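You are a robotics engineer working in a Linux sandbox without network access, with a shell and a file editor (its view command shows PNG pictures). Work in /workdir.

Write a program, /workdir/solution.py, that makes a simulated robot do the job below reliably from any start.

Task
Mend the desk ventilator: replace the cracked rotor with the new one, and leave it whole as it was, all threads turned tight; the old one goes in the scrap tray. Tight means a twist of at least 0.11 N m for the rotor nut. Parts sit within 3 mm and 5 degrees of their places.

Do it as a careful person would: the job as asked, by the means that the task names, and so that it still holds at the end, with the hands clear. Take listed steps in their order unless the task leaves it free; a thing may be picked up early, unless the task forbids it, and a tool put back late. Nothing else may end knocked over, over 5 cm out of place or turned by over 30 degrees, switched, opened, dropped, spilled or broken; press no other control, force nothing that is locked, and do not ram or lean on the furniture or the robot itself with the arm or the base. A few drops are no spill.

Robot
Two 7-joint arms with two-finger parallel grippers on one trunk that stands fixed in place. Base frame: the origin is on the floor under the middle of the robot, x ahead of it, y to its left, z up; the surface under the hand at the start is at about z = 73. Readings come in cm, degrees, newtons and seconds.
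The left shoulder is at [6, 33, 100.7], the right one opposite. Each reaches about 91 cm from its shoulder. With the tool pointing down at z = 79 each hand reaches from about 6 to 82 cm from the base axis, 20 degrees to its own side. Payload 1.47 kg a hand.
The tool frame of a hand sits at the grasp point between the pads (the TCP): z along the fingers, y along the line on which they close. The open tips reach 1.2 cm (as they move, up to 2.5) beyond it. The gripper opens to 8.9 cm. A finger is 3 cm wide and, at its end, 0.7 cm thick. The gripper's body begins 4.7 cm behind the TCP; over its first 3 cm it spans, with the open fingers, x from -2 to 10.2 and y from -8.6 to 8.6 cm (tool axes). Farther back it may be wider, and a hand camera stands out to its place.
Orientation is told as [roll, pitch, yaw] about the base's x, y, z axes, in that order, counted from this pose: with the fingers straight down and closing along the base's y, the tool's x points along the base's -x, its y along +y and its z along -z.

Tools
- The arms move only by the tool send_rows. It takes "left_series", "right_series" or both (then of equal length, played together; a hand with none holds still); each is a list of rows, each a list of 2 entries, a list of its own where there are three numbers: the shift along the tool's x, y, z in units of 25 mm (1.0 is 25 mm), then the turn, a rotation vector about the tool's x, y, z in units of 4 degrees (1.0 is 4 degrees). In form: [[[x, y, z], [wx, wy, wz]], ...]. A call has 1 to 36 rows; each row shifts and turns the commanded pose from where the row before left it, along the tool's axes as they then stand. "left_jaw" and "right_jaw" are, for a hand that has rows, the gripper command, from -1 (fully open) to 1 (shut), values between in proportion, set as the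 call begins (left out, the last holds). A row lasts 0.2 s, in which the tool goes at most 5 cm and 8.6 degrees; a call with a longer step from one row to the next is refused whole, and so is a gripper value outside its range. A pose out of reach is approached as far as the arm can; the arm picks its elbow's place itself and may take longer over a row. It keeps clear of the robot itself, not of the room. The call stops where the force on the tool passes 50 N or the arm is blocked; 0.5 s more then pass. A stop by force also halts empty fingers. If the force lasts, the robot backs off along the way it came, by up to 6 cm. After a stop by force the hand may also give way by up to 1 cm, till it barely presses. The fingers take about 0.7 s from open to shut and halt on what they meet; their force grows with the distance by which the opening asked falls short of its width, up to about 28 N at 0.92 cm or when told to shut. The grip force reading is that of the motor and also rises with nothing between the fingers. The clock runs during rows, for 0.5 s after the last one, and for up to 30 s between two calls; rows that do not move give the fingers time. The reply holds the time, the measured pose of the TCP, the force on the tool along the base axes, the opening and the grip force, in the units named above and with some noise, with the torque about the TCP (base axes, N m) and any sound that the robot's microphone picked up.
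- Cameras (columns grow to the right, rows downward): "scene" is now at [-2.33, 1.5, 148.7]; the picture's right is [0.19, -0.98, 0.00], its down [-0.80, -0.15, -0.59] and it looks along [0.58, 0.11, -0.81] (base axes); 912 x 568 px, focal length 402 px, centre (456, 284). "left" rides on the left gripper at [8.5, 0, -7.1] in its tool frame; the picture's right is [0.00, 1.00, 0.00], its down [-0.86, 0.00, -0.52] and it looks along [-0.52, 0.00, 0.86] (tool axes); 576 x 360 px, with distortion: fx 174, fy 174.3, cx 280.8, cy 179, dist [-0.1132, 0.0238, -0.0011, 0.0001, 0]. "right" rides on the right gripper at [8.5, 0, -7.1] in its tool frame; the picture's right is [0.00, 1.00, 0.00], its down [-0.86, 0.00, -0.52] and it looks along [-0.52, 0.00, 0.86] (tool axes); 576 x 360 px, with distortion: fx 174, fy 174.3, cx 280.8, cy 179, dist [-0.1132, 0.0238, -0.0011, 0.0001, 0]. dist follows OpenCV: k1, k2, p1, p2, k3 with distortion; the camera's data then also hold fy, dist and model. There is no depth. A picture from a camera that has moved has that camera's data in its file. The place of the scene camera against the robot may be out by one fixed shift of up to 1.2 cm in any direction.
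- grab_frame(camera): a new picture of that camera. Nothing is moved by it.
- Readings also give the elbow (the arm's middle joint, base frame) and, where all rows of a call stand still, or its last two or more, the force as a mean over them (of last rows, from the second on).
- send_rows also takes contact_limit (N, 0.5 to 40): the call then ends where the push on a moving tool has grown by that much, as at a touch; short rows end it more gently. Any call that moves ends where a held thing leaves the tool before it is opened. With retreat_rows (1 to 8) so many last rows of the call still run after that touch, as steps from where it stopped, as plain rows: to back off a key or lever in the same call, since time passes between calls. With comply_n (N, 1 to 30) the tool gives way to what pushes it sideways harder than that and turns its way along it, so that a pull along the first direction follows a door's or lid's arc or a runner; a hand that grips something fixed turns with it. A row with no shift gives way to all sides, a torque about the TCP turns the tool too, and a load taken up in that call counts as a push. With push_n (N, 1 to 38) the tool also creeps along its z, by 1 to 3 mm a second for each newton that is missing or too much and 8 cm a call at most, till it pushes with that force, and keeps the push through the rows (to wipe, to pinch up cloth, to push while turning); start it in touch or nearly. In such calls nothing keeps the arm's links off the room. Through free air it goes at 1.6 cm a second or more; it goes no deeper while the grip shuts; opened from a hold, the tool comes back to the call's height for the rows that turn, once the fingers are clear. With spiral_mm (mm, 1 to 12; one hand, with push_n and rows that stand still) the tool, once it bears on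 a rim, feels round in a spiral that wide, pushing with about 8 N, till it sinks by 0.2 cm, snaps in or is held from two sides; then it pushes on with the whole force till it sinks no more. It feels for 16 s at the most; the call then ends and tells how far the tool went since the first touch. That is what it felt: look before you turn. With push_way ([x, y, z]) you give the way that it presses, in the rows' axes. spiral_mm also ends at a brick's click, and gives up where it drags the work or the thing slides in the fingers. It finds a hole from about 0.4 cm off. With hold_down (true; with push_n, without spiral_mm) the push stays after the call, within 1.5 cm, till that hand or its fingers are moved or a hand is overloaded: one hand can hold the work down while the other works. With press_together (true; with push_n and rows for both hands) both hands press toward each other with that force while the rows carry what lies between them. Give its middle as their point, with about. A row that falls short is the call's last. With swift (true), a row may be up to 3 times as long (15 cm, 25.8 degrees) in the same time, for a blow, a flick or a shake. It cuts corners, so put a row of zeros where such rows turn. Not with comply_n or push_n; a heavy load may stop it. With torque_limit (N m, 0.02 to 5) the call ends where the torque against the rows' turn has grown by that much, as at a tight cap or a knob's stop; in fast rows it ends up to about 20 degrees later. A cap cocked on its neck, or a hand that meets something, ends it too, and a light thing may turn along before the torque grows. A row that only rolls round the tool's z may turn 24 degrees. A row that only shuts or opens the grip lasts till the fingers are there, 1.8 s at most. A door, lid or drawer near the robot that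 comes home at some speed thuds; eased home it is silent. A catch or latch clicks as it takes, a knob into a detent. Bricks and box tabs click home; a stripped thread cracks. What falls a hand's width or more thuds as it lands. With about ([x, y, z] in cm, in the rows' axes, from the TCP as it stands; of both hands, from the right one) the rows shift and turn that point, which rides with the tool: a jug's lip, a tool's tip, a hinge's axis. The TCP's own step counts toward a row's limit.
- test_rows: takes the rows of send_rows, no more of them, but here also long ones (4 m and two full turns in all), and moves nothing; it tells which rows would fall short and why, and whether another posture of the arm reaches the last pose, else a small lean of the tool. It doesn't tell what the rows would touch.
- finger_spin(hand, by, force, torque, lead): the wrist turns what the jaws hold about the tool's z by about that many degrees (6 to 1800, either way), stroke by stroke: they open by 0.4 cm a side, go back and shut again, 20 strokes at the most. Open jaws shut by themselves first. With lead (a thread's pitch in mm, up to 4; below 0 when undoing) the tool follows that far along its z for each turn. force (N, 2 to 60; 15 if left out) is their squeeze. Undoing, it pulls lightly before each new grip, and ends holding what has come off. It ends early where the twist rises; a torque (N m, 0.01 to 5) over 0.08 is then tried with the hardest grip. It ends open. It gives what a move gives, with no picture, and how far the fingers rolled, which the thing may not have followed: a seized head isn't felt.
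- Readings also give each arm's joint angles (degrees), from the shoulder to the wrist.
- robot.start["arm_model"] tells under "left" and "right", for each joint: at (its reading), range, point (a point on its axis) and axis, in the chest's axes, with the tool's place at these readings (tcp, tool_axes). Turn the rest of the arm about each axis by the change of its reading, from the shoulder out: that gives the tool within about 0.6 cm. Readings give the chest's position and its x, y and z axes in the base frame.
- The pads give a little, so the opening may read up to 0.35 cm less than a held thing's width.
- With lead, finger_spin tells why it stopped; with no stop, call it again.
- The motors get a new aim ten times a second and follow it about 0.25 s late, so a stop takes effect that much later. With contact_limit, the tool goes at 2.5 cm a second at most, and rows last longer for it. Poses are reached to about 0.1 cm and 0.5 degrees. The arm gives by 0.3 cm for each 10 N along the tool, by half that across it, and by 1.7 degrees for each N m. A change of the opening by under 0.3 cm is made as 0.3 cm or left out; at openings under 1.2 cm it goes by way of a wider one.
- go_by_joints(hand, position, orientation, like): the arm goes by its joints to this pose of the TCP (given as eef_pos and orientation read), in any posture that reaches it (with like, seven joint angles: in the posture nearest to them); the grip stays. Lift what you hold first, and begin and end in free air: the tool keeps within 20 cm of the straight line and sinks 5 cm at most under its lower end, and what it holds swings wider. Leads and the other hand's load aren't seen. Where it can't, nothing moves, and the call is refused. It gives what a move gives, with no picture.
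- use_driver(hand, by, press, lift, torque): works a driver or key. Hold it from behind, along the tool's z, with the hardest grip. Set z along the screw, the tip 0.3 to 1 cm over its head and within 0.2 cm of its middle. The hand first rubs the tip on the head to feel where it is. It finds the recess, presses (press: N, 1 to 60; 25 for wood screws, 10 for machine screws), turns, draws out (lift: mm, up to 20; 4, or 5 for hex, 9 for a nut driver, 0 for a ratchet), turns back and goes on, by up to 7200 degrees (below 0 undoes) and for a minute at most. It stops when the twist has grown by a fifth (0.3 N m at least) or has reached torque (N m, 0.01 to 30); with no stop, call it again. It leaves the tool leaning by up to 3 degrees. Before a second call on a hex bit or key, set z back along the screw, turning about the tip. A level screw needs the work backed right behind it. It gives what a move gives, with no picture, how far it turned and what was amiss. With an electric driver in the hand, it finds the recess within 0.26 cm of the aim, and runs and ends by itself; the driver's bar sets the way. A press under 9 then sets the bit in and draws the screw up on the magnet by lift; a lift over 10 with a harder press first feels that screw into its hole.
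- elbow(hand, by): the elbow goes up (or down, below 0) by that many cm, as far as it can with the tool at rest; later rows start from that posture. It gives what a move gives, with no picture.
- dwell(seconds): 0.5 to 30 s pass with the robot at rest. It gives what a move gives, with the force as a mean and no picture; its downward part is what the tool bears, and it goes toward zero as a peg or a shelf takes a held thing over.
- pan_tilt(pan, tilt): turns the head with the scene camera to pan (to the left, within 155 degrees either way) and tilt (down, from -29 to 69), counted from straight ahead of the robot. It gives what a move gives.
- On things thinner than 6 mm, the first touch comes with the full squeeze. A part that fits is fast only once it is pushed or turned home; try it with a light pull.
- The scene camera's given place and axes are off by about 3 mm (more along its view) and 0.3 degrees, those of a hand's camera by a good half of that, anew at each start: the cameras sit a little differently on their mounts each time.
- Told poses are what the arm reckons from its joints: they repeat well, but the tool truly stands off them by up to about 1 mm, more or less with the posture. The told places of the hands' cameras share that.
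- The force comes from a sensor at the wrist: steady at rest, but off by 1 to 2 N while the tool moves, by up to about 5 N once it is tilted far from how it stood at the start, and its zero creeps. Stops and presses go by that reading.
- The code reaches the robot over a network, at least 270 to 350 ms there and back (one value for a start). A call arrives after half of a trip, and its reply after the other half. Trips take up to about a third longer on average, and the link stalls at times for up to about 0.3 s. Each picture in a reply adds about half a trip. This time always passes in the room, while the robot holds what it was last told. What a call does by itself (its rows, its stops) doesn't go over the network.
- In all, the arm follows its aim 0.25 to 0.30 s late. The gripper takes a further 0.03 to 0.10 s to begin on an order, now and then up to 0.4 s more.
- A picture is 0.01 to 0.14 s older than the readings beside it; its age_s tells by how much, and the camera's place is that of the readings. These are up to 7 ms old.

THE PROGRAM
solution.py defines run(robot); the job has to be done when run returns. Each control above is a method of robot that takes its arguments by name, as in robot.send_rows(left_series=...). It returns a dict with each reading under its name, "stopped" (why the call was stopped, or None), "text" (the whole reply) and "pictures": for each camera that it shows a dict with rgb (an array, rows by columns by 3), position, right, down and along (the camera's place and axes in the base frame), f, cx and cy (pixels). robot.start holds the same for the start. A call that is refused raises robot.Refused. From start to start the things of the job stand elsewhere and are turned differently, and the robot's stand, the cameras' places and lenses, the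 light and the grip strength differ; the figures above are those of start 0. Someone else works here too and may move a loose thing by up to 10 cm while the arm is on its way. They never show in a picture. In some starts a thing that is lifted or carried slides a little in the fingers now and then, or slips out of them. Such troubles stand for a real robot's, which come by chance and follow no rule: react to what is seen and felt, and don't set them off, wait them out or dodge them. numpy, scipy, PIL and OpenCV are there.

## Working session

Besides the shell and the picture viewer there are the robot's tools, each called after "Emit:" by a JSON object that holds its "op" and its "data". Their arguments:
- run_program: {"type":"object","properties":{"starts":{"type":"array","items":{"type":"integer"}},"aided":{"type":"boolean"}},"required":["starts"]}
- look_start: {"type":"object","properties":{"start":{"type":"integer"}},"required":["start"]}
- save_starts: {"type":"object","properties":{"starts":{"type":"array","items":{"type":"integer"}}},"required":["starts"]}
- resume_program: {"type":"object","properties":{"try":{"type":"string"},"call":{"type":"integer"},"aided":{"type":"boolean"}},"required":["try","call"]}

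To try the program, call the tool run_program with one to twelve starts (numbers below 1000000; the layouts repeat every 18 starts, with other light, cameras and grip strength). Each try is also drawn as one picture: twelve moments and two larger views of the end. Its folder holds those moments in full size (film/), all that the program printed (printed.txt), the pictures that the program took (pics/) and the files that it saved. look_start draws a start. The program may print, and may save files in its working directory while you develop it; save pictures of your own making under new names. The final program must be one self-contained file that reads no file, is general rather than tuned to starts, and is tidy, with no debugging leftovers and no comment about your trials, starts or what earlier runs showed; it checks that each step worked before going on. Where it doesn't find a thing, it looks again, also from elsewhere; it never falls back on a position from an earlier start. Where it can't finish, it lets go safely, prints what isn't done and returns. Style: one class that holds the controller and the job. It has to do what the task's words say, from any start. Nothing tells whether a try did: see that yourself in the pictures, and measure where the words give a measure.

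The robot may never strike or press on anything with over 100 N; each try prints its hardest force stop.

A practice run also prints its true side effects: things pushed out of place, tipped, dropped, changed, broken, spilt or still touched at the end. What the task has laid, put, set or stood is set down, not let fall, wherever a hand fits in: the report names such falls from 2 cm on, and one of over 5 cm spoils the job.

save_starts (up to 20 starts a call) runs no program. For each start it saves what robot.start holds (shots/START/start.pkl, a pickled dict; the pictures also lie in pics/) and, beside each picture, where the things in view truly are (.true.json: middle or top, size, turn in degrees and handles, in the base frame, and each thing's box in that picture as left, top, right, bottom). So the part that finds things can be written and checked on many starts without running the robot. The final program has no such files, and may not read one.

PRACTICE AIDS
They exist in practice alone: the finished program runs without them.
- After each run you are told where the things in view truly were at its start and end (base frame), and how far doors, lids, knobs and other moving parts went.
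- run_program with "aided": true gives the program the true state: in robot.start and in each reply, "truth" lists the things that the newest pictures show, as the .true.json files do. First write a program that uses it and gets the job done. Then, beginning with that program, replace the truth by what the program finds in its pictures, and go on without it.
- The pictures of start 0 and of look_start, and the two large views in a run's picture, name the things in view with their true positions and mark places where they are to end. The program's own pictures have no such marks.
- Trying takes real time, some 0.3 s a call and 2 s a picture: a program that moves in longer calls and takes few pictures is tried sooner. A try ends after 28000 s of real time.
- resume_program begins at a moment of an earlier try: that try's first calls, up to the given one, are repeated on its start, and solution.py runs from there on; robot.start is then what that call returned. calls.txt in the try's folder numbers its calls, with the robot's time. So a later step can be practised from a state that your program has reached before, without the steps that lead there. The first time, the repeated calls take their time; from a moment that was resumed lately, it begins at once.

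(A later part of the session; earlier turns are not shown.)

```bash
cd /workdir; sed -n 420,800p dev/main.py
```

```text
    # ---------------------------------------------------------------- parts that have strayed

    def make_ready(self, part):
        """Hover over a loose part and return its place; if it has strayed or tumbled, put it right first."""
        sought, leans = part, LEANS
        for _ in range(10):
            find = self.find_loose(sought, leans)
            upright = find.top[2] > 0.5
            sought, leans = part._replace(hand="right") if part.shape and not upright else part, [0]
            if not upright:
                (self.move_tumbled if part.shape else self.turn_over)(sought, find)
            elif find.lean or find.foot > TABLE or find.hand != part.hand:
                self.fetch(self.with_lean(self.any_way_up(part), find.lean), find)
            else:
                return find.place
        raise RuntimeError(f"the {part.name} cannot be stood up")

    def fetch(self, part, find):
        """Park a part that lies in an awkward place; a small one goes straight to a spot chosen beforehand."""
        self.rest(OTHER[find.hand])
        goal = (self.free_place(find.hand, part), find.yaw) if part.shape else ()
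        self.collect(part, find)
        self.park(find.hand, *goal)

    def collect(self, part, find):
        """Take a part, coming along the tool's axis."""
        hand, yaw, lean, place, foot, _ = find
        place = self.aside(part, place, yaw, lean)
        entry = np.append(place, foot + part.grip) - ENTRY * self.axes(yaw, lean)[:, 2]
        self.travel(hand, entry[:2], yaw, lean)
        self.approach(hand, np.minimum(entry, (*entry[:2], CARRY + 2)))
        self.grip(hand, part, place, foot)
        self.take(hand, part, guided=0.8)

    def move_tumbled(self, part, find):
        """The left hand passes a tumbled part on; the right one, which has room to lean, stands it up."""
        hand = find.hand
        wanted = find.yaw if abs(find.top[2]) > 0.5 else self.bearing_of(-find.top)
        find = find._replace(yaw=self.stance(part, find.place, [hand], [0], wanted)[1])
        if hand == "left":
            self.fetch(self.any_way_up(part), find)
            return
        place = self.free_place(hand, part, room=11.0)
        across = self.toward_shoulder(hand, place) - 80
        self.collect(self.any_way_up(part), find)
        self.travel(hand, place, across + 180 * (self.between(find.yaw, wanted) > 90))
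        self.set_down(hand, place, TABLE)
        for _ in range(3):
            find = self.inspect(part, place, hand, across, self.look_down(part, place, hand, across))
            if find is None or find.top[2] > 0.5:
                break
            askew = 0 if find.top[2] < -0.5 else (self.bearing_of(-find.top) - across + 180) % 360 - 180
            if abs(askew) > 25:
                break
            place = find.place
            self.tip(hand, part, place, across + askew)
        self.rest(hand)

    def tip(self, hand, part, place, yaw):
        """Grip a part leaning one way and set it down leaning the other: it settles on its next face."""
        part = self.with_lean(self.any_way_up(part), TIP_LEANS[0])
        before, after = (place - 2.0 * self.axes(yaw, lean)[:2, 2] for lean in TIP_LEANS)
        self.travel(hand, before, yaw, TIP_LEANS[0])
        self.grip(hand, part, before, TABLE)
        self.held[hand] = part
        self.shift(hand, 2.5, step=1.0)
        self.move(hand, (*after, self.pose(hand)[0][2]), self.axes(yaw, TIP_LEANS[1]))
        self.set_down(hand, after, TABLE)
        self.rise(hand)

    def turn_over(self, part, find):
        """Pass a wide part that lies upside down to the other hand, fingers to fingers, and park it."""
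        giver, taker, side = find.hand, OTHER[find.hand], SIDE[find.hand]
        aside, sag, pinched = (RING_RADIUS, RING_SAG, GUARD_RING) if part == GUARD else (0, 0, part)
        self.swing(taker, -90 * side)
        self.travel(giver, find.place - (aside, 0), 90 * side)
        self.grip(giver, pinched, find.place - (aside, 0), TABLE)
        self.take(giver, pinched)
        self.rest(giver)
        self.move(giver, HANDOVER + (0, 4 * side, 0), self.axes((90 + sag) * side, 90))
        point = self.pose(giver)[0] + (aside, -side * (pinched.grip + 1.35), 0)
        self.aim[taker] = self.axes(-90 * side, 90)
        self.move(taker, point - (0, side * ENTRY, 0), self.aim[taker])
        self.grip(taker, part, point[:2], point[2] - part.grip)
        self.held[taker] = part
        self.release(giver)
        self.back_off(giver, ENTRY)
        self.rest(giver)
        self.rest(taker)
        self.park(taker)

    def lay_flat(self, part, guess):
        """Park a wide part if it leans against the ventilator; return its place."""
        self.rest("right")
        yaw = self.bearing_of(guess - self.centre) % 360
        stations = guess + [(10, -8), (10, -1)] @ self.heading(np.array([yaw, yaw + 90]))
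        mark = self.triangulate(part, guess, TABLE + 6.0, stations, yaw, lean=15)
        if mark is None or mark[2] < TABLE + part.mark + 2.0:
            return guess
        yaw = self.bearing_of(mark[:2] - self.centre) % 360
        steepness = min((mark[2] - TABLE) / np.hypot(part.radius, part.mark), 0.995)
        lean = np.degrees(np.arcsin(steepness) - np.arctan2(part.mark, part.radius))
        point = mark - (part.grip - part.mark) * self.axes(yaw, lean)[:, 2]
        self.fetch(part, Find("left", yaw, lean, point[:2], point[2] - part.grip))
        return self.places[part.name]

    def bare_shaft(self):
        """Park whichever rotor is on the shaft; return whether there was one."""
        self.survey()
        for rotor in filter(self.on_shaft, (OLD_ROTOR, NEW_ROTOR)):
            self.grip("left", rotor, self.centre, rotor.seat)
            self.take("left", rotor, guided=4.5)
            self.park("left")
            return True
        return False

    @staticmethod
    def any_way_up(part):
        return part._replace(width=2.6, play=1.1, grip=2.9) if part.shape else part

    @staticmethod
    def with_lean(part, lean):
        """A part as a leaning tool holds it: higher up, by as much as the fingers' lowest corner dips."""
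        dip = FINGERTIP * (np.cos(np.radians(lean)) - 1) + 1.5 * abs(np.sin(np.radians(lean)))
        return part._replace(grip=part.grip + dip, lean=0 if part.shape else lean)

    # ---------------------------------------------------------------- looking

    def picture(self, camera):
        picture = dict(self.robot.grab_frame(camera=camera)["pictures"][camera])
        if camera in SIDE:
            picture["position"] = picture["position"] + self.pose(camera)[1] @ self.camera_shift[camera]
        picture["rgb"] = self.balanced(np.float32(picture["rgb"]))
        return picture

    def scene(self, pan=5, tilt=52):
        if self.head != (pan, tilt):
            self.call("pan_tilt", pan=pan, tilt=tilt)
            self.head = pan, tilt
        return self.picture("scene")

    def chart_table(self, picture, part, unseen_is_bare):
        """Chart the table that is bare but for this part."""
        grid = self.grid(*WORKSPACE)
        rgb = self.plan(picture, grid, TABLE)
        away = np.linalg.norm(grid - self.places[part.name], axis=-1)
        coloured = self.mask(rgb, part.colour)
        own = ndimage.binary_propagation(coloured & (away < 1.5), mask=coloured & (away < 4.5))
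        bare = self.mask(rgb, "table") | ndimage.binary_dilation(own)
        self.chart = self.depth_within(ndimage.binary_closing(np.where(rgb.any(axis=-1), bare, unseen_is_bare)))

    def chart_clutter(self, pictures):
        """Chart the wide patches round the ventilator over which no low line of sight reaches the table."""
        grid = self.grid(*WORKSPACE)
        tall = (np.linalg.norm(grid - self.centre, axis=-1) > RIM_RADIUS) & (grid[..., 0] > self.centre[0] - 35.0)
        for rgb in (self.plan(picture, grid, TABLE + height) for picture in pictures for height in (0, 3.5, 7)):
            tall &= ~ndimage.binary_opening(self.mask(rgb, "table") & ~self.mask(rgb, "teal"), iterations=4)
        self.clutter = self.depth_within(~ndimage.grey_opening(tall, size=25))

    @staticmethod
    def depth_within(free):
        return (ndimage.distance_transform_edt(free) - ndimage.distance_transform_edt(~free)) * WORKSPACE[2]

    @staticmethod
    def read(chart, places):
        middle, half, cell = WORKSPACE
        return ndimage.map_coordinates(chart, np.moveaxis(places - middle + half, -1, 0) / cell, order=1, cval=half)

    def look_around(self):
        """Pictures of the table from ever more viewpoints."""
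        yield self.scene()
        for hand in SIDE:
            self.rest(hand)
        for pan in (30, -25, 5):
            yield self.scene(pan)
        middle = WORKSPACE[0] if self.centre is None else self.centre
        for hand, aside in (("left", (6, 16)), ("right", (4, -14)), ("left", (-19, 0)), ("right", (-19, -32))):
            self.rest(OTHER[hand])
            self.travel(hand, np.add(middle, aside), YAW[hand])
            yield self.picture(hand)

    def measure(self, hand, guess, height, yaw, see):
        """Hover over a feature until `see` finds it right under the tool; return its place."""
        self.travel(hand, guess, yaw, stay_low=height + STANDOFF > CARRY - 2.0)
        self.jaw(hand, 6.0)
        for _ in range(4):
            self.approach(hand, (*guess, height + STANDOFF))
            self.view = self.picture(hand)
            place = see(self.view, guess)
            if place is None or np.linalg.norm(place - guess) < 0.6:
                return place
            if np.linalg.norm(place - guess) > 3.0:
                self.travel(hand, place, yaw)
            guess = place
        return None

    def calibrate(self, hand, guess, height, see):
        """Learn how far a camera is off its told place from two opposite views of a feature; return these."""
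        places, frames, views = [], [], []
        for yaw in (90 * SIDE[hand], YAW[hand]):
            places.append(self.measure(hand, guess, height, yaw, see))
            frames.append(self.pose(hand)[1][:2, :2])
            views.append(self.view)
        if any(place is None for place in places):
            raise RuntimeError(f"the {hand} camera does not see the ventilator")
        shift = np.linalg.solve(frames[0] - frames[1], places[1] - places[0])
        if np.linalg.norm(shift) > 1.0:
            raise RuntimeError(f"the two views of the {hand} camera disagree")
        self.camera_shift[hand][:2] += shift
        return views

    def survey(self):
        """Measure where the ventilator stands and how it is turned."""
        for aside in ((0, 0), (-7, 0), (0, 7)):
            centre = self.measure("left", self.centre + aside, RIM_HEIGHT, YAW["left"], self.see_rim)
            if centre is not None:
                self.centre, self.bearing = centre, self.see_lug(self.view, centre)
                return
        raise RuntimeError("the ventilator's rim is not in sight")

    def on_shaft(self, part):
        """Whether the picture of the latest survey shows this part on the ventilator's axis."""
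        return self.see_part(self.view, self.centre, part, part.seat, 0.6 + part.radius / 5) is not None

    def sight(self, hand, part, guess, foot, yaw, within):
        see = partial(self.see_handle, part=part, foot=foot, within=within)
        return self.measure(hand, guess, foot + part.mark, yaw, see)

    def look_from(self, hand, station, yaw, lean, gap):
        """A picture from carrying height; a station too near the shoulder is moved ahead."""
        ahead, aside = station - WRIST * self.axes(yaw, lean)[:2, 2] - SHOULDER[hand]
        least = np.sqrt(max(0.0, (REACH[hand][0] + 1.5) ** 2 - aside ** 2))
        self.travel(hand, station + (max(0.0, least - ahead), 0), yaw, lean)
        self.jaw(hand, gap)
        return self.picture(hand)

    def look_down(self, part, place, hand, yaw, lean=0):
        """A picture of a part on the table from high above it."""
        aside = ENTRY * np.sin(np.radians(lean)) if lean else CAMERA_ASIDE - part.radius / 2 * (not part.shape)
        station = place + aside * self.heading(yaw)
        station[1] = min(station[1], max(place[1], self.centre[1] + WALL - 12.0))
        self.rest(OTHER[hand])
        return self.look_from(hand, station, yaw, lean, gap=6.0)

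    def examine(self, part, guess, leans):
        """Tell how a part seen on the table lies and how it is best reached; None if it is not there."""
        self.chart = None
        for _ in range(3):
            hand, yaw, lean = self.stance(part, guess, SIDE, leans)
            overhead = self.look_down(part, guess, hand, yaw, lean)
            place = self.see_handle(overhead, guess, part, TABLE, within=12.0)
            if place is None:
                return None
            if np.linalg.norm(place - guess) < 2.0:
                break
            guess = place
        self.places[part.name] = place
        if part.shape:
            self.chart_table(overhead, part, unseen_is_bare=True)
            _, yaw, lean = self.stance(part, place, [hand], leans)
        return Find(hand, yaw, lean, place) if lean else self.inspect(part, place, hand, yaw, overhead)

    def inspect(self, part, guess, hand, yaw, overhead):
        """Hover close over a part and tell how it lies; None if it is not there."""
        place = self.sight(hand, part, guess, TABLE, yaw, within=12.0)
        if place is None:
            return None
        if not (part.shape or part.name in self.slipped):
            return Find(hand, yaw, 0, place)
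        see = self.see_lie if part.shape else self.see_face
        return Find(hand, yaw, 0, *see((overhead, self.view), place, part))

    def find_loose(self, part, leans):
        """Look for a part all over the table, and then on the ventilator."""
        for picture in self.look_around():
            seen = self.see_part(picture, self.places.get(part.name, self.centre), part, TABLE, within=45.0)
            if seen is None:
                continue
            if self.among_blades(picture, seen, part):
                self.put_aside(NEW_ROTOR)
            if not part.shape and np.linalg.norm(seen - self.centre) < RIM_RADIUS + part.radius + 2.0:
                seen = self.lay_flat(part, seen)
            find = self.examine(part, seen, leans)
            if find:
                return find
        self.rest("right")
        mark = self.triangulate(part, self.centre, part.seat, self.centre + [(0, 0), (-6, 0)], YAW["left"])
        sunk = mark is None or mark[2] < NUT.seat - 0.7
        if sunk and part.seat <= NUT.seat and part.name in self.slipped and self.bare_shaft():
            return self.find_loose(part, leans)
        if mark is None or np.linalg.norm(mark[:2] - self.centre) > 13.0:
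            raise RuntimeError(f"the {part.name} is nowhere to be seen")
        self.places[part.name] = mark[:2]
        hand = min(SIDE, key=lambda hand: self.strain(hand, mark[:2]) + 0.5 * (hand != part.hand))
        along_radius = 90 + (SIDE[hand] * self.bearing_of(mark[:2] - self.centre) - 90) % 180
        return Find(hand, SIDE[hand] * along_radius, 0, mark[:2], mark[2] - part.mark)

    def triangulate(self, part, guess, foot, stations, yaw, lean=0.0):
        """Where a part's sighted feature is, from pictures taken with the left tool at two stations."""
        pictures = [self.look_from("left", station, yaw, lean, gap=8.8) for station in stations]
        return self.see_mark(pictures, guess, part, foot)

    def find_tray(self):
        """Return the tray's place and whether the old rotor lies in it."""
        for picture in self.look_around():
            seen = self.see_tray(picture, self.centre + (5, 15), within=35.0)
            if seen is not None:
                self.rest("right")
                tray, holds_rotor = self.look_into_tray(seen)
                if tray is not None:
                    return tray, holds_rotor
        raise RuntimeError("the scrap tray is nowhere to be seen")

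    def look_into_tray(self, guess):
        lean, yaw = self.lean_for(guess), self.toward_shoulder("left", guess)
        self.travel("left", guess + (2 + 14 * np.sin(np.radians(lean))) * self.heading(yaw), yaw, lean)
        picture = self.picture("left")
        tray = self.see_tray(picture, guess, within=11.0)
        return tray, tray is not None and self.see_part(picture, tray, OLD_ROTOR, TRAY_FLOOR, 2.5) is not None

    def free_place(self, hand, part, room=6.0):
        """The free spot of table nearest to where this part is best kept."""
        if self.pose(hand)[0][0] < self.centre[0] - 8.0:
            self.rest(hand)     # from there the arm would hide the table
        self.chart_table(self.scene(), part, unseen_is_bare=False)
        grid = self.grid(*WORKSPACE)
        liked = self.centre + PARKING.get(part.name, PARKING[part.hand])
        lack = (np.maximum(0, max(room, part.radius + 2.5) - self.chart)
                + np.maximum(0, 20.5 + part.radius / 4 - np.linalg.norm(grid - self.centre, axis=-1))
                + np.maximum(0, grid[..., 1] - self.centre[1] - 28)
                + np.maximum(self.strain(hand, grid, 2.5), self.strain(part.hand, grid, 2.5)))
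        cost = 20 * lack + np.linalg.norm((grid - liked) * (2.5, 1), axis=-1)
        return grid[np.unravel_index(cost.argmin(), cost.shape)]

    # ---------------------------------------------------------------- pictures

    @staticmethod
    def balanced(rgb):
        """Balance the colours on the table: the common hue that is a step greener than another common one, grey."""
        light = np.log(cv2.blur(rgb, (5, 5)) + 8)
        hues, bins = light[..., ::2] - light[..., 1:2], np.arange(-1.0, 1.0, 0.02)
        counts = ndimage.gaussian_filter(np.histogram2d(*hues.reshape(-1, 2).T, bins)[0], 2)
        pairs = counts[:-9, :-9] * counts[9:, 9:]
        off = hues - bins[list(np.unravel_index(pairs.argmax(), pairs.shape))]
        table = (abs(off.mean(axis=-1)) < 0.09) & (np.ptp(off, axis=-1) < 0.3)
        return rgb * np.float32([60, 75, 60]) / np.median(rgb[table], axis=0)

    @staticmethod
    def grid(middle, half, cell):
        steps = np.arange(-half, half + cell / 2, cell)
        return np.stack(np.meshgrid(steps, steps, indexing="ij"), axis=-1) + middle

    @staticmethod
    def plan(picture, grid, height):
        """The picture's colours at these places of a level plane; black where it shows none."""
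        rays = np.dstack([grid, np.full(grid.shape[:2], height)]) - picture["position"]
        depth = np.maximum(rays @ picture["along"], 1.0)
        x, y = rays @ picture["right"] / depth, rays @ picture["down"] / depth
        k1, k2, p1, p2, k3 = picture.get("dist", np.zeros(5))
        r2 = x * x + y * y
        radial = 1 + r2 * (k1 + r2 * (k2 + r2 * k3))
        u = (x * radial + 2 * p1 * x * y + p2 * (r2 + 2 * x * x)) * picture["f"] + picture["cx"]
        v = (y * radial + 2 * p2 * x * y + p1 * (r2 + 2 * y * y)) * picture.get("fy", picture["f"]) + picture["cy"]
        return cv2.remap(picture["rgb"], np.float32(u), np.float32(v), cv2.INTER_LINEAR)

    @staticmethod
    def apparent(picture, points, height):
        """Where the lines of sight to these points cross a level plane."""
        rays = points - picture["position"]
        return (picture["position"] + rays * (height - picture["position"][2]) / rays[..., 2:])[..., :2]

    @staticmethod
    def mask(rgb, colour):
        rgb = cv2.blur(rgb, (3, 3))
        red, green, blue = np.moveaxis(np.log(rgb + 8), -1, 0)
        greenness = green - (red + blue) / 2
        if colour == "table":
            return (greenness > 0.1) & (abs(red - blue) < 0.35) & (green > red)
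        if colour == "teal":
            under_glare = (rgb[..., 1:].min(axis=-1) - rgb[..., 0] > 24) & (blue - green < 0.1)
            return ((green - red > 0.55) & (blue - red > 0.35) & (blue - green < 0.2)) | under_glare
```

```bash
cd /workdir; sed -n 800,1190p dev/main.py
```

```text
            return ((green - red > 0.55) & (blue - red > 0.35) & (blue - green < 0.2)) | under_glare
        if colour == "red":
            return red - green > 0.5
        if colour == "blue":
            return (blue - red > 0.4) & (blue - green > 0.25)
        if colour == "brown":
            return (red - blue > 0.22) & (red - green > -0.08) & (red - green < 0.25)
        return (greenness < 0.1) & (rgb.min(axis=-1) < 80) & (rgb.max(axis=-1) > 0)

    def see_part(self, picture, guess, part, foot, within):
        """The middle of the patch nearest to the guess that has the part's colour and size."""
        cell, height = max(0.05, within / 200), foot + part.mark
        grid = self.grid(guess, within + part.radius + 2.0, cell)
        coloured = np.float32(self.mask(self.plan(picture, grid, height), part.colour))
        smoothed = cv2.GaussianBlur(coloured, (0, 0), part.radius / 30 / cell) > 0.5
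        labels, _ = ndimage.label(ndimage.binary_fill_holes(smoothed))
        areas = np.bincount(labels.ravel()) * cell ** 2
        twin = LOOKALIKE.get(part.name)
        found = []
        for label in np.flatnonzero((areas > 0.4 * part.area) & (areas < 2.2 * part.area)):
            patch = grid[labels == label]
            place = patch.mean(axis=0)
            extent = np.linalg.norm(patch - place, axis=1).max()
            if np.linalg.norm(place - guess) > within or extent > 1.4 * part.radius + 1.5:
                continue
            if twin and np.linalg.norm(place - self.places.get(twin.name, np.inf)) < twin.mark + 1.75:
                continue
            if foot != TABLE or self.lies_on_table(picture, np.append(place, height), part):
                found.append(place)
        return min(found, key=lambda place: np.linalg.norm(place - guess), default=None)

    def lies_on_table(self, picture, point, part):
        """Tell a loose part from things of its colour on the ventilator, on cans and on leaflets."""
        if np.linalg.norm(self.apparent(picture, point, RIM_HEIGHT) - self.centre) < 12.5:
            return False
        radii = part.radius + np.arange(1.2, 2.4, 0.2)
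        rings = point[:2] + radii[:, None, None] * self.heading(np.arange(0, 360, 4))
        bare = self.mask(self.plan(picture, rings, point[2]), "table").mean()
        return bare > (0.45 if part.shape else 0.25) or self.among_blades(picture, point[:2], part)

    def among_blades(self, picture, place, part):
        """Whether a small part has come to lie within the sweep of the loose new rotor."""
        reach = NEW_ROTOR.radius + 2.5
        return bool(part.shape) and self.see_part(picture, place, NEW_ROTOR, TABLE, reach) is not None

    def see_handle(self, picture, guess, part, foot, within):
        """Where a part is gripped: the middle of its patch, or the bore in a rotor's hub."""
        place = self.see_part(picture, guess, part, foot, within)
        if place is None or "rotor" not in part.name:
            return place
        bore, contrast = self.see_bore(picture, place, foot + part.mark, within=2.2, ring=0.8)
        return bore if contrast > 0.3 else None

    def see_bore(self, picture, guess, height, within, ring):
        """The dot near the guess that differs most from a ring round it, and by how much it is darker."""
        grid = self.grid(guess, within, 0.05)
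        around = np.concatenate([[[0, 0]], ring * self.heading(np.arange(0, 360, 45))])
        light = [ndimage.gaussian_filter(np.log(self.plan(picture, grid + aside, height).max(axis=-1) + 8), 3)
                 for aside in around]
        contrast = np.min(light[1:], axis=0) - light[0]
        return grid[np.unravel_index(contrast.argmax(), contrast.shape)], contrast.max()

    def see_mark(self, pictures, guess, part, foot):
        """Where the lines of sight to a part from two pictures meet."""
        places = [self.see_handle(picture, guess, part, foot, within=12.0) for picture in pictures]
        if any(place is None for place in places):
            return None
        eyes = np.array([picture["position"] for picture in pictures])
        ways = np.column_stack([places, [foot + part.mark] * 2]) - eyes
        lengths = np.linalg.lstsq(ways.T * [1, -1], eyes[1] - eyes[0], rcond=None)[0]
        first, second = eyes + lengths[:, None] * ways
        return (first + second) / 2 if np.linalg.norm(first - second) < 1.0 else None

    def see_face(self, pictures, place, part):
        """A wide part's place, foot and top: upside down, a guard's knob is low and a rotor's blades are high."""
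        mark = self.see_mark(pictures, place, part, TABLE)
        raised = 0.0 if mark is None else mark[2] - part.mark - TABLE
        if raised > 1.0:
            return mark[:2], TABLE + raised, UP
        if raised < -1.5:
            return mark[:2], TABLE, DOWN
        if part.name == NEW_ROTOR.name:
            eye = pictures[1]["position"]
            blades = self.see_part(pictures[1], place, part, TABLE, within=4.0)
            spread = np.linalg.norm(place - eye[:2]) / np.linalg.norm(blades - eye[:2])
            if (eye[2] - TABLE - part.mark) * (spread - 1) < 1.2:
                return place, TABLE, DOWN
        return place, TABLE, UP

    def see_lie(self, pictures, place, part):
        """A small part's place, foot and top: the way of lying that suits all pictures best."""
        lies = [(0, 0), (180, 0)] + [(part.tilt, way) for way in range(0, 360, 10)]
        turns = Rotation.from_euler("yz", lies, degrees=True).as_matrix()
        scores = np.zeros(len(lies))
        for picture in pictures:
            patch = self.see_part(picture, place, part, TABLE, within=1.5)
            if patch is not None:
                fits, middles = zip(*self.match_outlines(picture, patch, part, turns))
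                scores += fits
        best = scores.argmax()
        return middles[best] if best else place, TABLE, turns[best][:, 2]

    def match_outlines(self, picture, patch, part, turns):
        """For each turn of a part, how well its outline and its bore suit the patch, and where it then lies."""
        height, half, cell = TABLE + part.mark, 3.0, 0.05
        grid = self.grid(patch, half, cell)
        seen = ndimage.binary_fill_holes(self.mask(self.plan(picture, grid, height), part.colour))
        circle = self.heading(np.arange(0, 360, 15))
        drums = np.array([[(*(radius * way), level - 1.0) for way in circle for level in (bottom, top)]
                          for bottom, top, radius in part.shape])

        def outline(points):
            drawn = np.zeros(seen.shape, np.uint8)
            for drum in (self.apparent(picture, points, height) - patch + half) / cell:
                cv2.fillConvexPoly(drawn, cv2.convexHull(np.int32(drum[:, ::-1].round())), 1)
            return drawn > 0

        for turn in turns:
            points, top = drums @ turn.T, turn[:, 2]
            middle = np.append(patch, TABLE - points[..., 2].min())
            middle[:2] += patch - grid[outline(points + middle)].mean(axis=0)
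            drawn = outline(points + middle)
            fit = (drawn & seen).sum() / (drawn | seen).sum()
            mouth = middle - top
            sight = picture["position"] - mouth
            if sight @ top < -0.3 * np.linalg.norm(sight):
                contrast = self.see_bore(picture, mouth[:2], mouth[2], within=0.4, ring=0.5)[1]
                fit += 0.06 if contrast > 0.15 else -0.06
            yield fit, middle[:2]

    def see_rim(self, picture, guess):
        """The middle of the ventilator's rim, from its outer edge on the camera's side."""
        ways = self.heading(self.bearing_of(-picture["down"]) + np.arange(-110, 111, 2))
        middles = self.grid(guess, 11.0, 0.25).reshape(-1, 1, 2)
        inner, outer = (self.plan(picture, middles + (RIM_RADIUS + beyond) * ways[::2], RIM_HEIGHT).min(axis=-1)
                        for beyond in (-0.2, 0.35))
        step = np.mean(np.clip(np.log((inner + 8) / (outer + 8)), -0.6, 0.6) * (outer > 0), axis=1)
        middle = middles[step.argmax(), 0]
        radii = RIM_RADIUS + np.arange(-0.8, 0.8, 0.02)
        for _ in range(2):
            white = self.plan(picture, middle + radii[:, None, None] * ways, RIM_HEIGHT).min(axis=-1)
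            slope = ndimage.gaussian_filter(white, (6, 0.7), order=(1, 0), mode="nearest")
            edge = radii[20:-20][slope[20:-20].argmin(axis=0)]
            fit = least_squares(lambda circle: ways @ circle[:2] + circle[2] - edge, [0, 0, RIM_RADIUS],
                                loss="cauchy", f_scale=0.05)
            middle = middle + fit.x[:2]
        return middle if step.max() > 0.2 and np.mean(abs(fit.fun) < 0.1) > 0.4 else None

    def see_lug(self, picture, centre):
        """The bearing of the left lug, bare or with its clip on: it is redder than the table behind it."""
        angles, radii = np.arange(45, 135, 0.2), np.arange(10.5, 11.6, 0.1)
        light = np.log(self.plan(picture, centre + radii[:, None, None] * self.heading(angles), RIM_HEIGHT) + 8)
        level = np.median(light[..., 0] - 0.7 * light[..., 1], axis=0)
        labels, count = ndimage.label(level > np.percentile(level, 35) + 0.15)
        spans = [angles[labels == label] for label in range(1, count + 1)]
        bearings = [span.mean() for span in spans if 11 < np.ptp(span) < 22]
        if not bearings and self.bearing is None:
            raise RuntimeError("the ventilator's lug is not in sight")
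        return min(bearings, key=lambda bearing: abs(bearing - (self.bearing or 90)), default=self.bearing)

    def see_tray(self, picture, guess, within):
        """The middle of the best match to a dark square of the tray's size."""
        cell, margin = 0.2, 16.0
        grid = self.grid(guess, within + margin, cell)
        dark = np.float32(self.mask(self.plan(picture, grid, TRAY_RIM), "dark"))
        offsets = self.grid((0, 0), margin, cell)
        best = np.full(2, -1.0)
        for angle in range(0, 90, 5):
            beyond = abs(offsets @ self.heading(np.array([angle, angle + 90])).T).max(axis=-1) - TRAY_WIDTH / 2
            inside, around = beyond < 0, (beyond >= 0) & (beyond < 2.0)
            pattern = np.float32(inside / inside.sum() - around / around.sum())
            best = np.maximum(cv2.matchTemplate(dark, pattern, cv2.TM_CCORR), best if angle else -1)
        peak = np.array(np.unravel_index(best.argmax(), best.shape))
        return guess - within + peak * cell if best.max() > 0.5 else None

    # ---------------------------------------------------------------- geometry

    def peg(self, hand):
        return self.centre + SIDE[hand] * PEG_RADIUS * self.heading(self.bearing) + self.peg_shift[hand]

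    @staticmethod
    def heading(angle):
        return np.stack([np.cos(np.radians(angle)), np.sin(np.radians(angle))], axis=-1)

    @staticmethod
    def bearing_of(way):
        return np.degrees(np.arctan2(way[1], way[0]))

    @staticmethod
    def between(first, second):
        return abs((first - second + 180) % 360 - 180)

    def toward_shoulder(self, hand, place):
        """The yaw at which the wrist joint is centred over a place."""
        return SIDE[hand] * (SIDE[hand] * self.bearing_of(np.subtract(SHOULDER[hand], place[:2])) % 360)

    @staticmethod
    def strain(hand, places, margin=0.0):
        """By how much places are too near or far for an arm, too far across, or too close to the other hand."""
        reach, apart = (np.linalg.norm(places - spot[:2], axis=-1) for spot in (SHOULDER[hand], REST[OTHER[hand]]))
        excess = REACH[hand][0] - reach, reach - REACH[hand][1], -SIDE[hand] * places[..., 1] - 22.0, 18.0 - apart
        return np.maximum(0, np.max(excess, axis=0) + margin)

    @staticmethod
    def lean_for(place):
        """How far the left tool has to lean to reach a place."""
        beyond = np.linalg.norm(place - SHOULDER["left"]) - 68.0
        return np.degrees(np.arcsin(np.clip(beyond / WRIST, 0, 0.58)))

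    def aside(self, part, place, yaw, lean):
        """Where a leaning tool stands to have a small part between its fingertips."""
        return place + bool(part.shape) * np.sign(lean) * self.heading(yaw)

    def crowding(self, part, point, axes):
        """How badly a hand that comes to this pose grazes the ventilator, the wall and the things around."""
        back = np.arange(0, ENTRY + 7.0, 1.5)[:, None, None]
        swept = point + HAND @ axes.T - np.minimum(back, ENTRY) * axes[:, 2] + np.maximum(back - ENTRY, 0) * UP
        spots, heights = swept[..., :2], swept[..., 2] - TABLE
        off_lugs = np.min([np.linalg.norm(spots - self.peg(side), axis=-1) for side in SIDE], axis=0)
        off_axis = np.minimum(np.linalg.norm(spots - self.centre, axis=-1), off_lugs + RIM_RADIUS - LUG_RADIUS)
        lack = 4 * np.max(np.interp(heights, *OUTLINE) + 1.2 - off_axis, initial=0) ** 2
        leftmost, wall = spots[..., 1].max(), self.centre[1] + WALL
        lack += max(0.0, leftmost - max(wall - 15.0, point[1] + 7.0))
        lack += 10 * max(0.0, max(leftmost + 1.0, point[1] - WRIST * axes[1, 2] + 9.0) - wall)
        if part.shape:
            inside = np.minimum(0.5 - self.read(self.clutter, spots), CLUTTER_HEIGHT - heights)
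            lack += 4 * inside.max(initial=0) ** 2
        if part.shape and self.chart is not None:
            weights = np.interp(heights[0], (3.0, 6.0, 13.0), (2.0, 0.12, 0.0))
            lack += np.clip(0.3 - self.read(self.chart, spots[0]), 0.0, 2.0) @ weights
        return lack

    def stance(self, part, place, hands, leans, wanted=None):
        """The hand, yaw and lean that reach a part on the table with ease and keep off everything else."""
        def cost(choice):
            hand, yaw, lean = choice
            axes = self.axes(yaw, lean)
            point = np.append(self.aside(part, place, yaw, lean), TABLE + part.grip)
            lack = self.crowding(part, point, axes) + self.strain(hand, point[:2] - WRIST * axes[:2, 2])
            lack += (1 + lack) * sum(abs(np.prod(np.diag(axes.T @ missed))) ** 10 for spot, missed in self.misses
                                     if np.linalg.norm(spot - point) < ENTRY + 3.0)
            usual = SIDE[hand] * min(abs(YAW[hand]), abs(self.toward_shoulder(hand, place)) + 120)
            askew = self.between(yaw, usual if wanted is None else wanted)
            return lack + abs(lean) / 20 + askew / 200 + 0.5 * (hand != part.hand)
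        return min(((hand, SIDE[hand] * yaw, lean) for hand in hands for lean in leans for yaw in range(0, 331, 15)
                    if abs(yaw - abs(self.toward_shoulder(hand, place))) < 160), key=cost)

    @classmethod
    def axes(cls, yaw, lean=0.0, toward=None):
        """The tool's axes, pointing down, with the wrist leaning toward a bearing (the yaw's own)."""
        hinge = np.append(cls.heading((yaw if toward is None else toward) + 90), 0)
        turn = Rotation.from_rotvec(np.radians(lean) * hinge) * Rotation.from_euler("z", yaw, degrees=True)
        return turn.as_matrix() * [-1, 1, -1]

    def pose(self, hand):
        turn = Rotation.from_euler("xyz", self.state[hand + "_orientation"], degrees=True)
        return np.array(self.state[hand + "_eef_pos"], float), turn.as_matrix() * [-1, 1, -1]

    # ---------------------------------------------------------------- moving

    def call(self, control, **arguments):
        self.state = getattr(self.robot, control)(**arguments)
        for hand in filter(self.held.get, SIDE):
            self.check_grip(hand, self.held[hand])

    def send(self, hand, rows, **options):
        self.call("send_rows", **{hand + "_series": rows}, **options)

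    def jaw(self, hand, gap):
        if abs(self.state[hand + "_finger_gap"] - gap) > 0.3:
            self.send(hand, [STILL], **{hand + "_jaw": 1 - gap / 4.44})

    def move(self, hand, point, axes=None, step=2.5, **options):
        """Go straight to a pose; only a move with a contact limit may be stopped short."""
        start, frame = self.pose(hand)
        way = np.subtract(point, start)
        turn = Rotation.from_matrix(frame.T @ (frame if axes is None else axes)).as_rotvec()
        count = int(min(36, max(1, np.ceil(np.linalg.norm(way) / step), np.ceil(np.linalg.norm(turn) / 0.11))))
        rows = [[(way @ frame @ Rotation.from_rotvec(turn * i / count).as_matrix() / count / 2.5).tolist(),
                 (np.degrees(turn) / count / 4).tolist()] for i in range(count)]
        self.send(hand, rows, **options)
        if self.state["stopped"] and "contact_limit" not in options:
            self.yaw[hand] = None
            raise RuntimeError(self.state["stopped"])

    def shift(self, hand, up, step):
        self.move(hand, self.pose(hand)[0] + [0, 0, up], step=step)

    def back_off(self, hand, distance):
        point, axes = self.pose(hand)
        self.move(hand, point - distance * axes[:, 2], step=1.0)

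    def approach(self, hand, point):
        """Go to a point near the work, ready to stop at a touch."""
        if np.linalg.norm(self.pose(hand)[0] - point) > 0.25:
            self.move(hand, point, self.aim[hand], step=0.5, contact_limit=8)
            if self.state["stopped"]:
                raise RuntimeError(f"the {hand} hand met something on its way")

    def settle(self, hand, point):
        """Approach a point and take out what is left of the error."""
        self.approach(hand, point)
        for _ in range(2):
            error = np.subtract(point, self.pose(hand)[0])
            if np.linalg.norm(error) > 1.0:
                raise RuntimeError(f"the {hand} hand does not reach its place")
            if np.linalg.norm(error[:2]) < 0.06:
                break
            self.move(hand, point - 0.3 * error)

    def touch(self, hand, lowest):
        self.move(hand, (*self.pose(hand)[0][:2], lowest), step=0.2, contact_limit=2.5)
        if not self.state["stopped"]:
            raise RuntimeError("nothing was felt under the hand")

    def carrying_height(self, hand, place):
        """A small part is kept low on a way that runs well in front of the ventilator."""
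        part, (point, axes) = self.held[hand], self.pose(hand)
        farthest = max(point[0], place[0]) + WRIST * np.linalg.norm(axes[:2, 2])
        return LOW_CARRY if part and part.shape and farthest < self.centre[0] - 16.5 else CARRY

    def rise(self, hand, height=CARRY):
        """Go up to a carrying height: first out from under the ventilator's rim, or in from the table's edge."""
        if self.pressing[hand] and not self.held[hand]:
            self.release(hand)
        self.ease(hand)
        part, (point, axes) = self.held[hand], self.pose(hand)
        if point[2] < RIM_HEIGHT - 2.5:
            out = point[:2] - self.centre
            reach = max(ENTRY * np.linalg.norm(axes[:2, 2]), part.radius if part else 0)
            lack = PEG_RADIUS + LUG_RADIUS + reach - np.linalg.norm(out)
            if lack > 0 and part and not part.shape:
                self.move(hand, point + np.append(lack * out / np.linalg.norm(out), 4.0), step=1.0)
            elif lack > 0:
                self.back_off(hand, min(ENTRY, 2.5 * lack))
        elif part and part.shape and height > point[2] + 1.0 and point[0] < self.centre[0] - 24.0:
            self.move(hand, (self.centre[0] - 22.0, *point[1:]), step=2.0)
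        up = height - self.pose(hand)[0][2]
        if up > 1.0:
            self.shift(hand, up, step=2.0)

    def travel(self, hand, place, yaw, lean=0.0, stay_low=False):
        """Go over a place at carrying height; a wide turn of the wrist is made at the resting place."""
        if self.yaw[hand] is None or abs(yaw - self.yaw[hand]) > 50:
            self.rest(hand)
            self.swing(hand, yaw)
        self.yaw[hand], self.aim[hand] = yaw, self.axes(yaw, lean)
        height = self.carrying_height(hand, place)
        if np.linalg.norm(self.pose(hand)[0][:2] - place) > 1.0:
            self.rise(hand, height)
        elif stay_low:
            return
        self.move(hand, (*place, np.clip(self.pose(hand)[0][2], height, height + 2)), self.aim[hand])

    def at_rest(self, hand):
        return np.linalg.norm(self.pose(hand)[0] - REST[hand]) < 1.0

    def rest(self, hand):
        """Go to the resting place; by the joints if the posture is unknown or the elbow would swing out."""
        if not self.at_rest(hand):
            self.rise(hand)
            shoulder_turn, _, arm_twist = self.state[hand + "_joint angles"][:3]
            if self.yaw[hand] is not None and max(shoulder_turn, abs(arm_twist)) < 50:
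                self.move(hand, REST[hand], self.axes(self.yaw[hand]))
                return
            self.yaw[hand] = None
            try:
                self.swing(hand, YAW[hand])
            except self.robot.Refused:
                self.move(hand, REST[hand], self.axes(self.bearing_of(self.pose(hand)[1][:, 1]) - 90))
                self.swing(hand, YAW[hand])

    def swing(self, hand, yaw):
        """Take up a yaw at the resting place, with the elbow up and the wrist well within its range."""
        if yaw != self.yaw[hand] or not self.at_rest(hand):
            middle = abs(self.toward_shoulder(hand, REST[hand]))
            self.call("go_by_joints", hand=hand, position=list(REST[hand]),
                      orientation=[0, 0, (yaw + 180) % 360 - 180],
                      like=[180 - middle, -16, 0, 122, 0, 75, SIDE[hand] * yaw - middle])
            self.yaw[hand] = yaw


def run(robot):
    VentilatorMender(robot).run()
```

```bash
cd /workdir; cat dev/log.py; cat dev/ll.sh; ls runs/074_start0; grep -n -i "force" runs/074_start0/printed.txt | grep -i "stop\|50 N" | head; head -5 runs/074_start0/printed.txt | cut -c1-250
```

```text
import pickle, sys
_log=open('log.txt','w'); _print=print
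def print(*a):
    _print(*a,file=_log,flush=True)
    if str(a[0]).startswith(('Setback','Not done','Done')): _print(*a)
NAMES={'left clip':'guard clip','right clip':'guard clip','guard':'front guard','nut':'rotor nut','old rotor':'cracked rotor','new rotor':'new rotor'}
class Logged(VentilatorMender):
    n=0; truth=None; ncall=0
    def __init__(s, robot):
        super().__init__(robot); s.known={}; s.note(robot.start)
    def note(s, r):
        if not r.get('truth'): return
        new=r['truth']; keep=[]
        for t in s.truth or []:
            same=[n for n in new if n['name']==t['name']]
            if not same or (t['name']=='guard clip' and len(same)==1 and abs(same[0]['centre'][1]-t['centre'][1])>8): keep.append(t)
        s.truth=new+keep
    def true_xy(s, name, near=None):
        out=[]
        for t in s.truth or []:
            if t['name']==name:
                c=np.array(t.get('centre') or t['top'],float)
                if 'rotor' in name and 'nut' not in name: c[:2]-=0.6*s.heading(t['yaw'])
                out.append((c,t))
        if not out: return None,None
        return min(out,key=lambda o:0 if near is None else np.linalg.norm(o[0][:2]-near[:2]))
    def call(s, control, **a):
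        s.state=getattr(s.robot,control)(**a); s.ncall+=1; s.note(s.state)
        L=s.state; h=a.get('hand') or ('right' if 'right_series' in a else 'left')
        fr=[f.name for f in __import__('traceback').extract_stack()[:-1] if f.name not in('send','call','move','run','attempt','<module>') and hasattr(s,f.name)]
        opts={k:v for k,v in a.items() if k in('push_n','spiral_mm','by','torque')}
        extra=[l[:110] for l in L['text'].split('\n') if not l.startswith(('t:','left_','right_','chest','head','left joints','right joints','stops so'))]
        extra=['TOUCH' if 'changed by as much' in l else l for l in extra]
        p=s.held[h]; inh=''
        if p and s.truth:
            c,t=s.true_xy(NAMES[p.name],s.pose(h)[0])
            if c is not None: inh=' inhand %s tilt %s'%(np.round((c-s.pose(h)[0])@s.pose(h)[1],2).tolist(),t.get('tilt'))
        print(f"#{s.ncall} {L['t']} {'>'.join(fr)} {h[0]} {opts or ''} p={L[h+'_eef_pos']} o={L[h+'_orientation']} F={L[h+'_force']} Tz={L[h+'_wrist_torque'][2]} gap={L[h+'_finger_gap']} J={[round(j) for j in L[h+'_joint angles']]} E={round(L[h+'_elbow'][1])}{inh} {extra or ''}".replace(', ',','))
        for hand in filter(s.held.get, SIDE): s.check_grip(hand, s.held[hand])
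    def picture(s, camera):
        real=s.robot
        class Tap:
            def grab_frame(_, camera):
                s.reply=real.grab_frame(camera=camera); return s.reply
        s.robot=Tap()
        try: pic=super().picture(camera)
        finally: s.robot=real
        s.ncall+=1; s.note(s.reply); s.n+=1
        fr=[f.name for f in __import__('traceback').extract_stack()[:-1] if f.name not in('run','attempt','<module>') and hasattr(s,f.name)]
        raw=dict(s.reply['pictures'][camera]); rgb=raw.pop('rgb')
        raw['png']=cv2.imencode('.png',rgb)[1]
        pickle.dump(dict(pic=raw,cam=camera,where=fr,truth=s.reply.get('truth'),shift=s.camera_shift.get(camera),centre=s.centre,places=s.places,state={k:v for k,v in s.state.items() if k not in('pictures','truth','arm_model')}),open(f'p{s.n:03d}.pkl','wb'))
        print(f"#{s.ncall} PIC {s.n} {camera} {'>'.join(fr)}")
        for t in s.reply.get('truth') or []:
            if t['name']=='guard clip':
                old=s.known.setdefault('clips',[]); c=np.array(t['centre'])
                if not any(np.linalg.norm(o-c)<0.3 for o in old[-3:]): print('      CLIP',t['centre'],t['tilt']); old.append(c)
                continue
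            if 'centre' not in t and t['name']!='scrap': continue
            c=np.array(t.get('centre') or t['top']); k=t['name']
            if k in NAMES.values() or k in('scrap','desk ventilator'):
                o=s.known.get(k)
                if o is not None and (np.linalg.norm(o[0]-c)>0.25 or (k=='desk ventilator' and abs(o[1]-t['yaw'])>1)): print('      CHANGED',k,o[0].tolist(),o[1],'->',c.tolist(),t['yaw'],t.get('tilt'))
                s.known[k]=(c,t['yaw'])
        return pic
    def see_lie(s,pictures,place,part):
        m,foot,top=super().see_lie(pictures,place,part)
        c,t=s.true_xy(NAMES[part.name],place)
        print('      LIE',part.name,m.round(2),top.round(2),'true',None if c is None else (c.tolist(),t['tilt'],t['yaw']))
        return m,foot,top
    def see_face(s,pictures,place,part):
        r=super().see_face(pictures,place,part); c,t=s.true_xy(NAMES[part.name],place)
        print('      FACE',part.name,r,'true',None if c is None else (c.tolist(),t.get('tilt'))); return r
    def see_mark(s,pictures,guess,part,foot):
        m=super().see_mark(pictures,guess,part,foot); c,t=s.true_xy(NAMES[part.name],guess)
        print('      MARK',part.name,None if m is None else m.round(2),'true',None if c is None else (c.tolist(),t.get('tilt'))); return m
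    def find_loose(s,part,leans):
        f=super().find_loose(part,leans); c,t=s.true_xy(NAMES[part.name],f.place)
        print('      FIND',part.name,f.hand,round(f.yaw),f.lean,f.place.round(2),round(f.foot,2),np.round(f.top,1),'true',None if c is None else (c.tolist(),t.get('tilt'))); return f
Main=Logged
def run(robot):
    Main(robot).run()
#!/bin/bash
# ll.sh run from to [width]
awk -v a=$2 -v b=$3 '/^#[0-9]+ /{n=substr($1,2)+0} n>=a&&n<=b' /workdir/runs/$1/log.txt | sed -E 's/ J=\[[^]]*\]//; s/ Tz=[^ ]*//' | cut -c1-${4:-220}
calls.txt
film
film.png
log.txt
p001.pkl
p002.pkl
p003.pkl
p004.pkl
p005.pkl
p006.pkl
p007.pkl
p008.pkl
p009.pkl
p010.pkl
p011.pkl
p012.pkl
p013.pkl
p014.pkl
p015.pkl
p016.pkl
p017.pkl
p018.pkl
p019.pkl
p020.pkl
p021.pkl
p022.pkl
p023.pkl
p024.pkl
p025.pkl
p026.pkl
p027.pkl
p028.pkl
p029.pkl
p030.pkl
p031.pkl
p032.pkl
p033.pkl
p034.pkl
p035.pkl
p036.pkl
p037.pkl
p038.pkl
p039.pkl
p040.pkl
p041.pkl
p042.pkl
p043.pkl
p044.pkl
p045.pkl
p046.pkl
p047.pkl
p048.pkl
p049.pkl
p050.pkl
p051.pkl
p052.pkl
p053.pkl
p054.pkl
p055.pkl
p056.pkl
p057.pkl
p058.pkl
p059.pkl
p060.pkl
p061.pkl
p062.pkl
p063.pkl
p064.pkl
p065.pkl
p066.pkl
p067.pkl
p068.pkl
p069.pkl
p070.pkl
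p071.pkl
p072.pkl
p073.pkl
p074.pkl
p075.pkl
p076.pkl
p077.pkl
p078.pkl
p079.pkl
p080.pkl
p081.pkl
p082.pkl
p083.pkl
p084.pkl
p085.pkl
p086.pkl
pics
printed.txt
solution.py
Setback-drop right clip call 94 from r=15.6 b=251 z=22.0 -> r=15.3 b=287 z=1.0 tilt 0
Setback in 'take the right clip off': the right clip is not in the fingers
Setback-test take the right clip off OK 
Setback-drop old rotor call 213 from r=14.2 b=66 z=22.0 -> r=17.4 b=39 z=1.4 tilt 180
Setback in 'put the old rotor in the scrap tray': the old rotor is not in the fingers
```

```bash
cd /workdir; cat runs/074_start0/printed.txt | cut -c1-220; grep -n -i "force on\|50 N\|stopped\|passed\|block" runs/074_start0/log.txt | cut -c1-420 | head -20; grep -n -i "force" runs/074_start0/calls.txt | head -20 | cut -c1-200
```

```text
Setback-drop right clip call 94 from r=15.6 b=251 z=22.0 -> r=15.3 b=287 z=1.0 tilt 0
Setback in 'take the right clip off': the right clip is not in the fingers
Setback-test take the right clip off OK 
Setback-drop old rotor call 213 from r=14.2 b=66 z=22.0 -> r=17.4 b=39 z=1.4 tilt 180
Setback in 'put the old rotor in the scrap tray': the old rotor is not in the fingers
Setback in 'put the old rotor in the scrap tray': the old rotor is not in the fingers
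Setback-test put the old rotor in the scrap tray OK 
Setback-drop right clip call 471 from r=10.8 b=271 z=20.4 -> r=21.8 b=188 z=1.0 tilt 0
Setback in 'fit the right clip': the right clip is not in the fingers
Setback-test fit the right clip OK 
Done.
196:#180 612.1 unscrew_nut>spin l {'by': -1800} p=[59.01,-1.93,89.07] o=[1.1,-0.5,-49.7] F=[-0.1,0.1,0.1] Tz=0.0 gap=2.99 J=[46,37,-18,80,10,64,158] E=18 ['fingers rolled: -720.0','strokes: 5','stopped: it has come off its thread and is still held']
263:#241 737.1 scrap_old_rotor>make_ready>fetch>collect>take>rise l  p=[72.57,9.29,78.39] o=[0.1,-14.9,-60.1] F=[-0.1,0.4,1.9] Tz=0.01 gap=0.0 J=[14,52,5,74,9,44,130] E=26 inhand [0.16,1.82,3.57] tilt 165 ['stopped in row 1 (left hand): the held thing left the tool; the commanded pose is now the measured one']
388:#355 1135.9 fit_nut>spin l {'by': 1800,'torque': 0.07} p=[58.91,-1.87,88.13] o=[0.2,0.5,163.9] F=[0.2,0.1,0.0] Tz=-0.02 gap=4.49 J=[29,36,6,81,-4,63,20] E=22 ['fingers rolled: 40.0','strokes: 2','stopped: the twist at the wrist rose to the torque asked for']
430:#396 1227.5 fit_guard>insert l {'push_n': 5,'spiral_mm': 3} p=[59.21,-1.91,91.66] o=[2.6,0.4,-89.9] F=[1.4,0.5,-1.0] Tz=-0.01 gap=4.16 J=[29,34,7,79,-6,66,127] E=22 inhand [-15.25,-30.04,14.81] tilt 0 ['the left tool went since the first touch: [0.11,0.01,-0.34]','stopped in row 5 (left hand): the force on the tool passed its limit at 50 N (the readings are from after the ']
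```

```bash
cd /workdir; dev/ll.sh 074_start0 383 404 330
```

```text
#383 PIC 63 scene fit_guard>pick_up>make_ready>find_loose>find_loose>look_around>scene
#384 1196.6 fit_guard>pick_up>make_ready>find_loose>find_loose>examine>look_down>look_from>travel l  p=[27.15,-20.75,94.91] o=[-0.1,0.3,-120.1] F=[0.4,0.6,0.1] gap=6.05 E=19 
#385 PIC 64 left fit_guard>pick_up>make_ready>find_loose>find_loose>examine>look_down>look_from
#386 1198.8 fit_guard>pick_up>make_ready>find_loose>find_loose>examine>inspect>sight>measure>travel l  p=[29.87,-16.93,95.07] o=[0.2,-0.2,-119.7] F=[-0.1,0.4,0.1] gap=6.05 E=22 
#387 1203.5 fit_guard>pick_up>make_ready>find_loose>find_loose>examine>inspect>sight>measure>approach l  p=[29.88,-16.95,85.47] o=[-0.3,0.3,-120.1] F=[-0.2,0.3,0.3] gap=6.05 E=20 
#388 PIC 65 left fit_guard>pick_up>make_ready>find_loose>find_loose>examine>inspect>sight>measure
      FIND guard left 240 0 [ 29.88 -17.1 ] 73.0 [0 0 1] true ([29.9, -17.1, 75.4], 0)
#389 1206.8 fit_guard>pick_up>grip>settle>approach l  p=[29.88,-17.14,81.52] o=[0.0,-0.1,-120.1] F=[0.3,0.3,-0.1] gap=6.05 E=18 
#390 1208.7 fit_guard>pick_up>grip l  p=[29.92,-17.07,79.09] o=[-0.1,-0.1,-120.1] F=[0.3,0.3,0.0] gap=6.05 E=18 
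#391 1210.8 fit_guard>pick_up>grip>jaw l  p=[29.87,-17.1,79.13] o=[0.0,-0.1,-120.1] F=[0.1,0.1,0.2] gap=4.12 E=18 
#392 1213.3 fit_guard>pick_up>take>rise>shift l  p=[29.93,-16.97,94.89] o=[-0.1,-0.1,-120.1] F=[0.6,0.4,-0.6] gap=4.12 E=22 inhand [-0.09,0.07,19.49] tilt 0 
#393 1217.2 fit_guard>insert>travel l  p=[58.89,-1.92,95.08] o=[0.2,0.0,-90.0] F=[0.3,0.2,-1.0] gap=4.07 E=22 inhand [-15.18,-29.06,19.58] tilt 0 
#394 1219.0 fit_guard>insert>settle>approach l  p=[58.91,-1.83,93.28] o=[0.1,0.0,-90.1] F=[0.3,0.4,-0.3] gap=4.07 E=23 inhand [-15.32,-29.01,17.83] tilt 0 
#395 1222.0 fit_guard>insert>touch l  p=[58.99,-1.85,91.91] o=[0.1,0.0,-90.1] F=[0.1,0.3,0.0] gap=4.07 E=22 inhand [-15.3,-29.09,16.46] tilt 0 ['TOUCH']
#396 1227.5 fit_guard>insert l {'push_n': 5,'spiral_mm': 3} p=[59.21,-1.91,91.66] o=[2.6,0.4,-89.9] F=[1.4,0.5,-1.0] gap=4.16 E=22 inhand [-15.25,-30.04,14.81] tilt 0 ['the left tool went since the first touch: [0.11,0.01,-0.34]','stopped in row 5 (left hand): the force on the tool passed its limit at 50 N (the readings are from
#397 1231.4 fit_guard>insert>ease>press l {'push_n': 1} p=[59.26,-1.98,91.54] o=[2.6,-0.1,-89.9] F=[0.1,1.1,2.3] gap=4.16 E=23 inhand [-15.04,-30.09,14.82] tilt 0 
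#398 1232.7 fit_guard>release>jaw l  p=[59.23,-1.97,91.49] o=[2.4,-0.1,-89.9] F=[0.1,0.2,-0.1] gap=5.73 E=23 
#399 1234.3 fit_guard>release>back_off l  p=[59.08,-1.91,94.47] o=[2.4,-0.1,-90.0] F=[0.2,0.2,-0.3] gap=5.73 E=23 
#400 PIC 66 left fit_guard>survey>measure
#401 1236.3 fit_guard>survey>measure>approach l  p=[59.43,-1.59,94.49] o=[0.1,0.1,-90.0] F=[0.4,0.3,-0.1] gap=5.73 E=22 
#402 PIC 67 left fit_guard>survey>measure
#403 1239.6 fit_guard>sight>measure>approach l  p=[59.57,-1.43,98.1] o=[0.1,0.1,-90.0] F=[0.3,0.1,0.0] gap=5.73 E=23 
#404 PIC 68 left fit_guard>sight>measure
```

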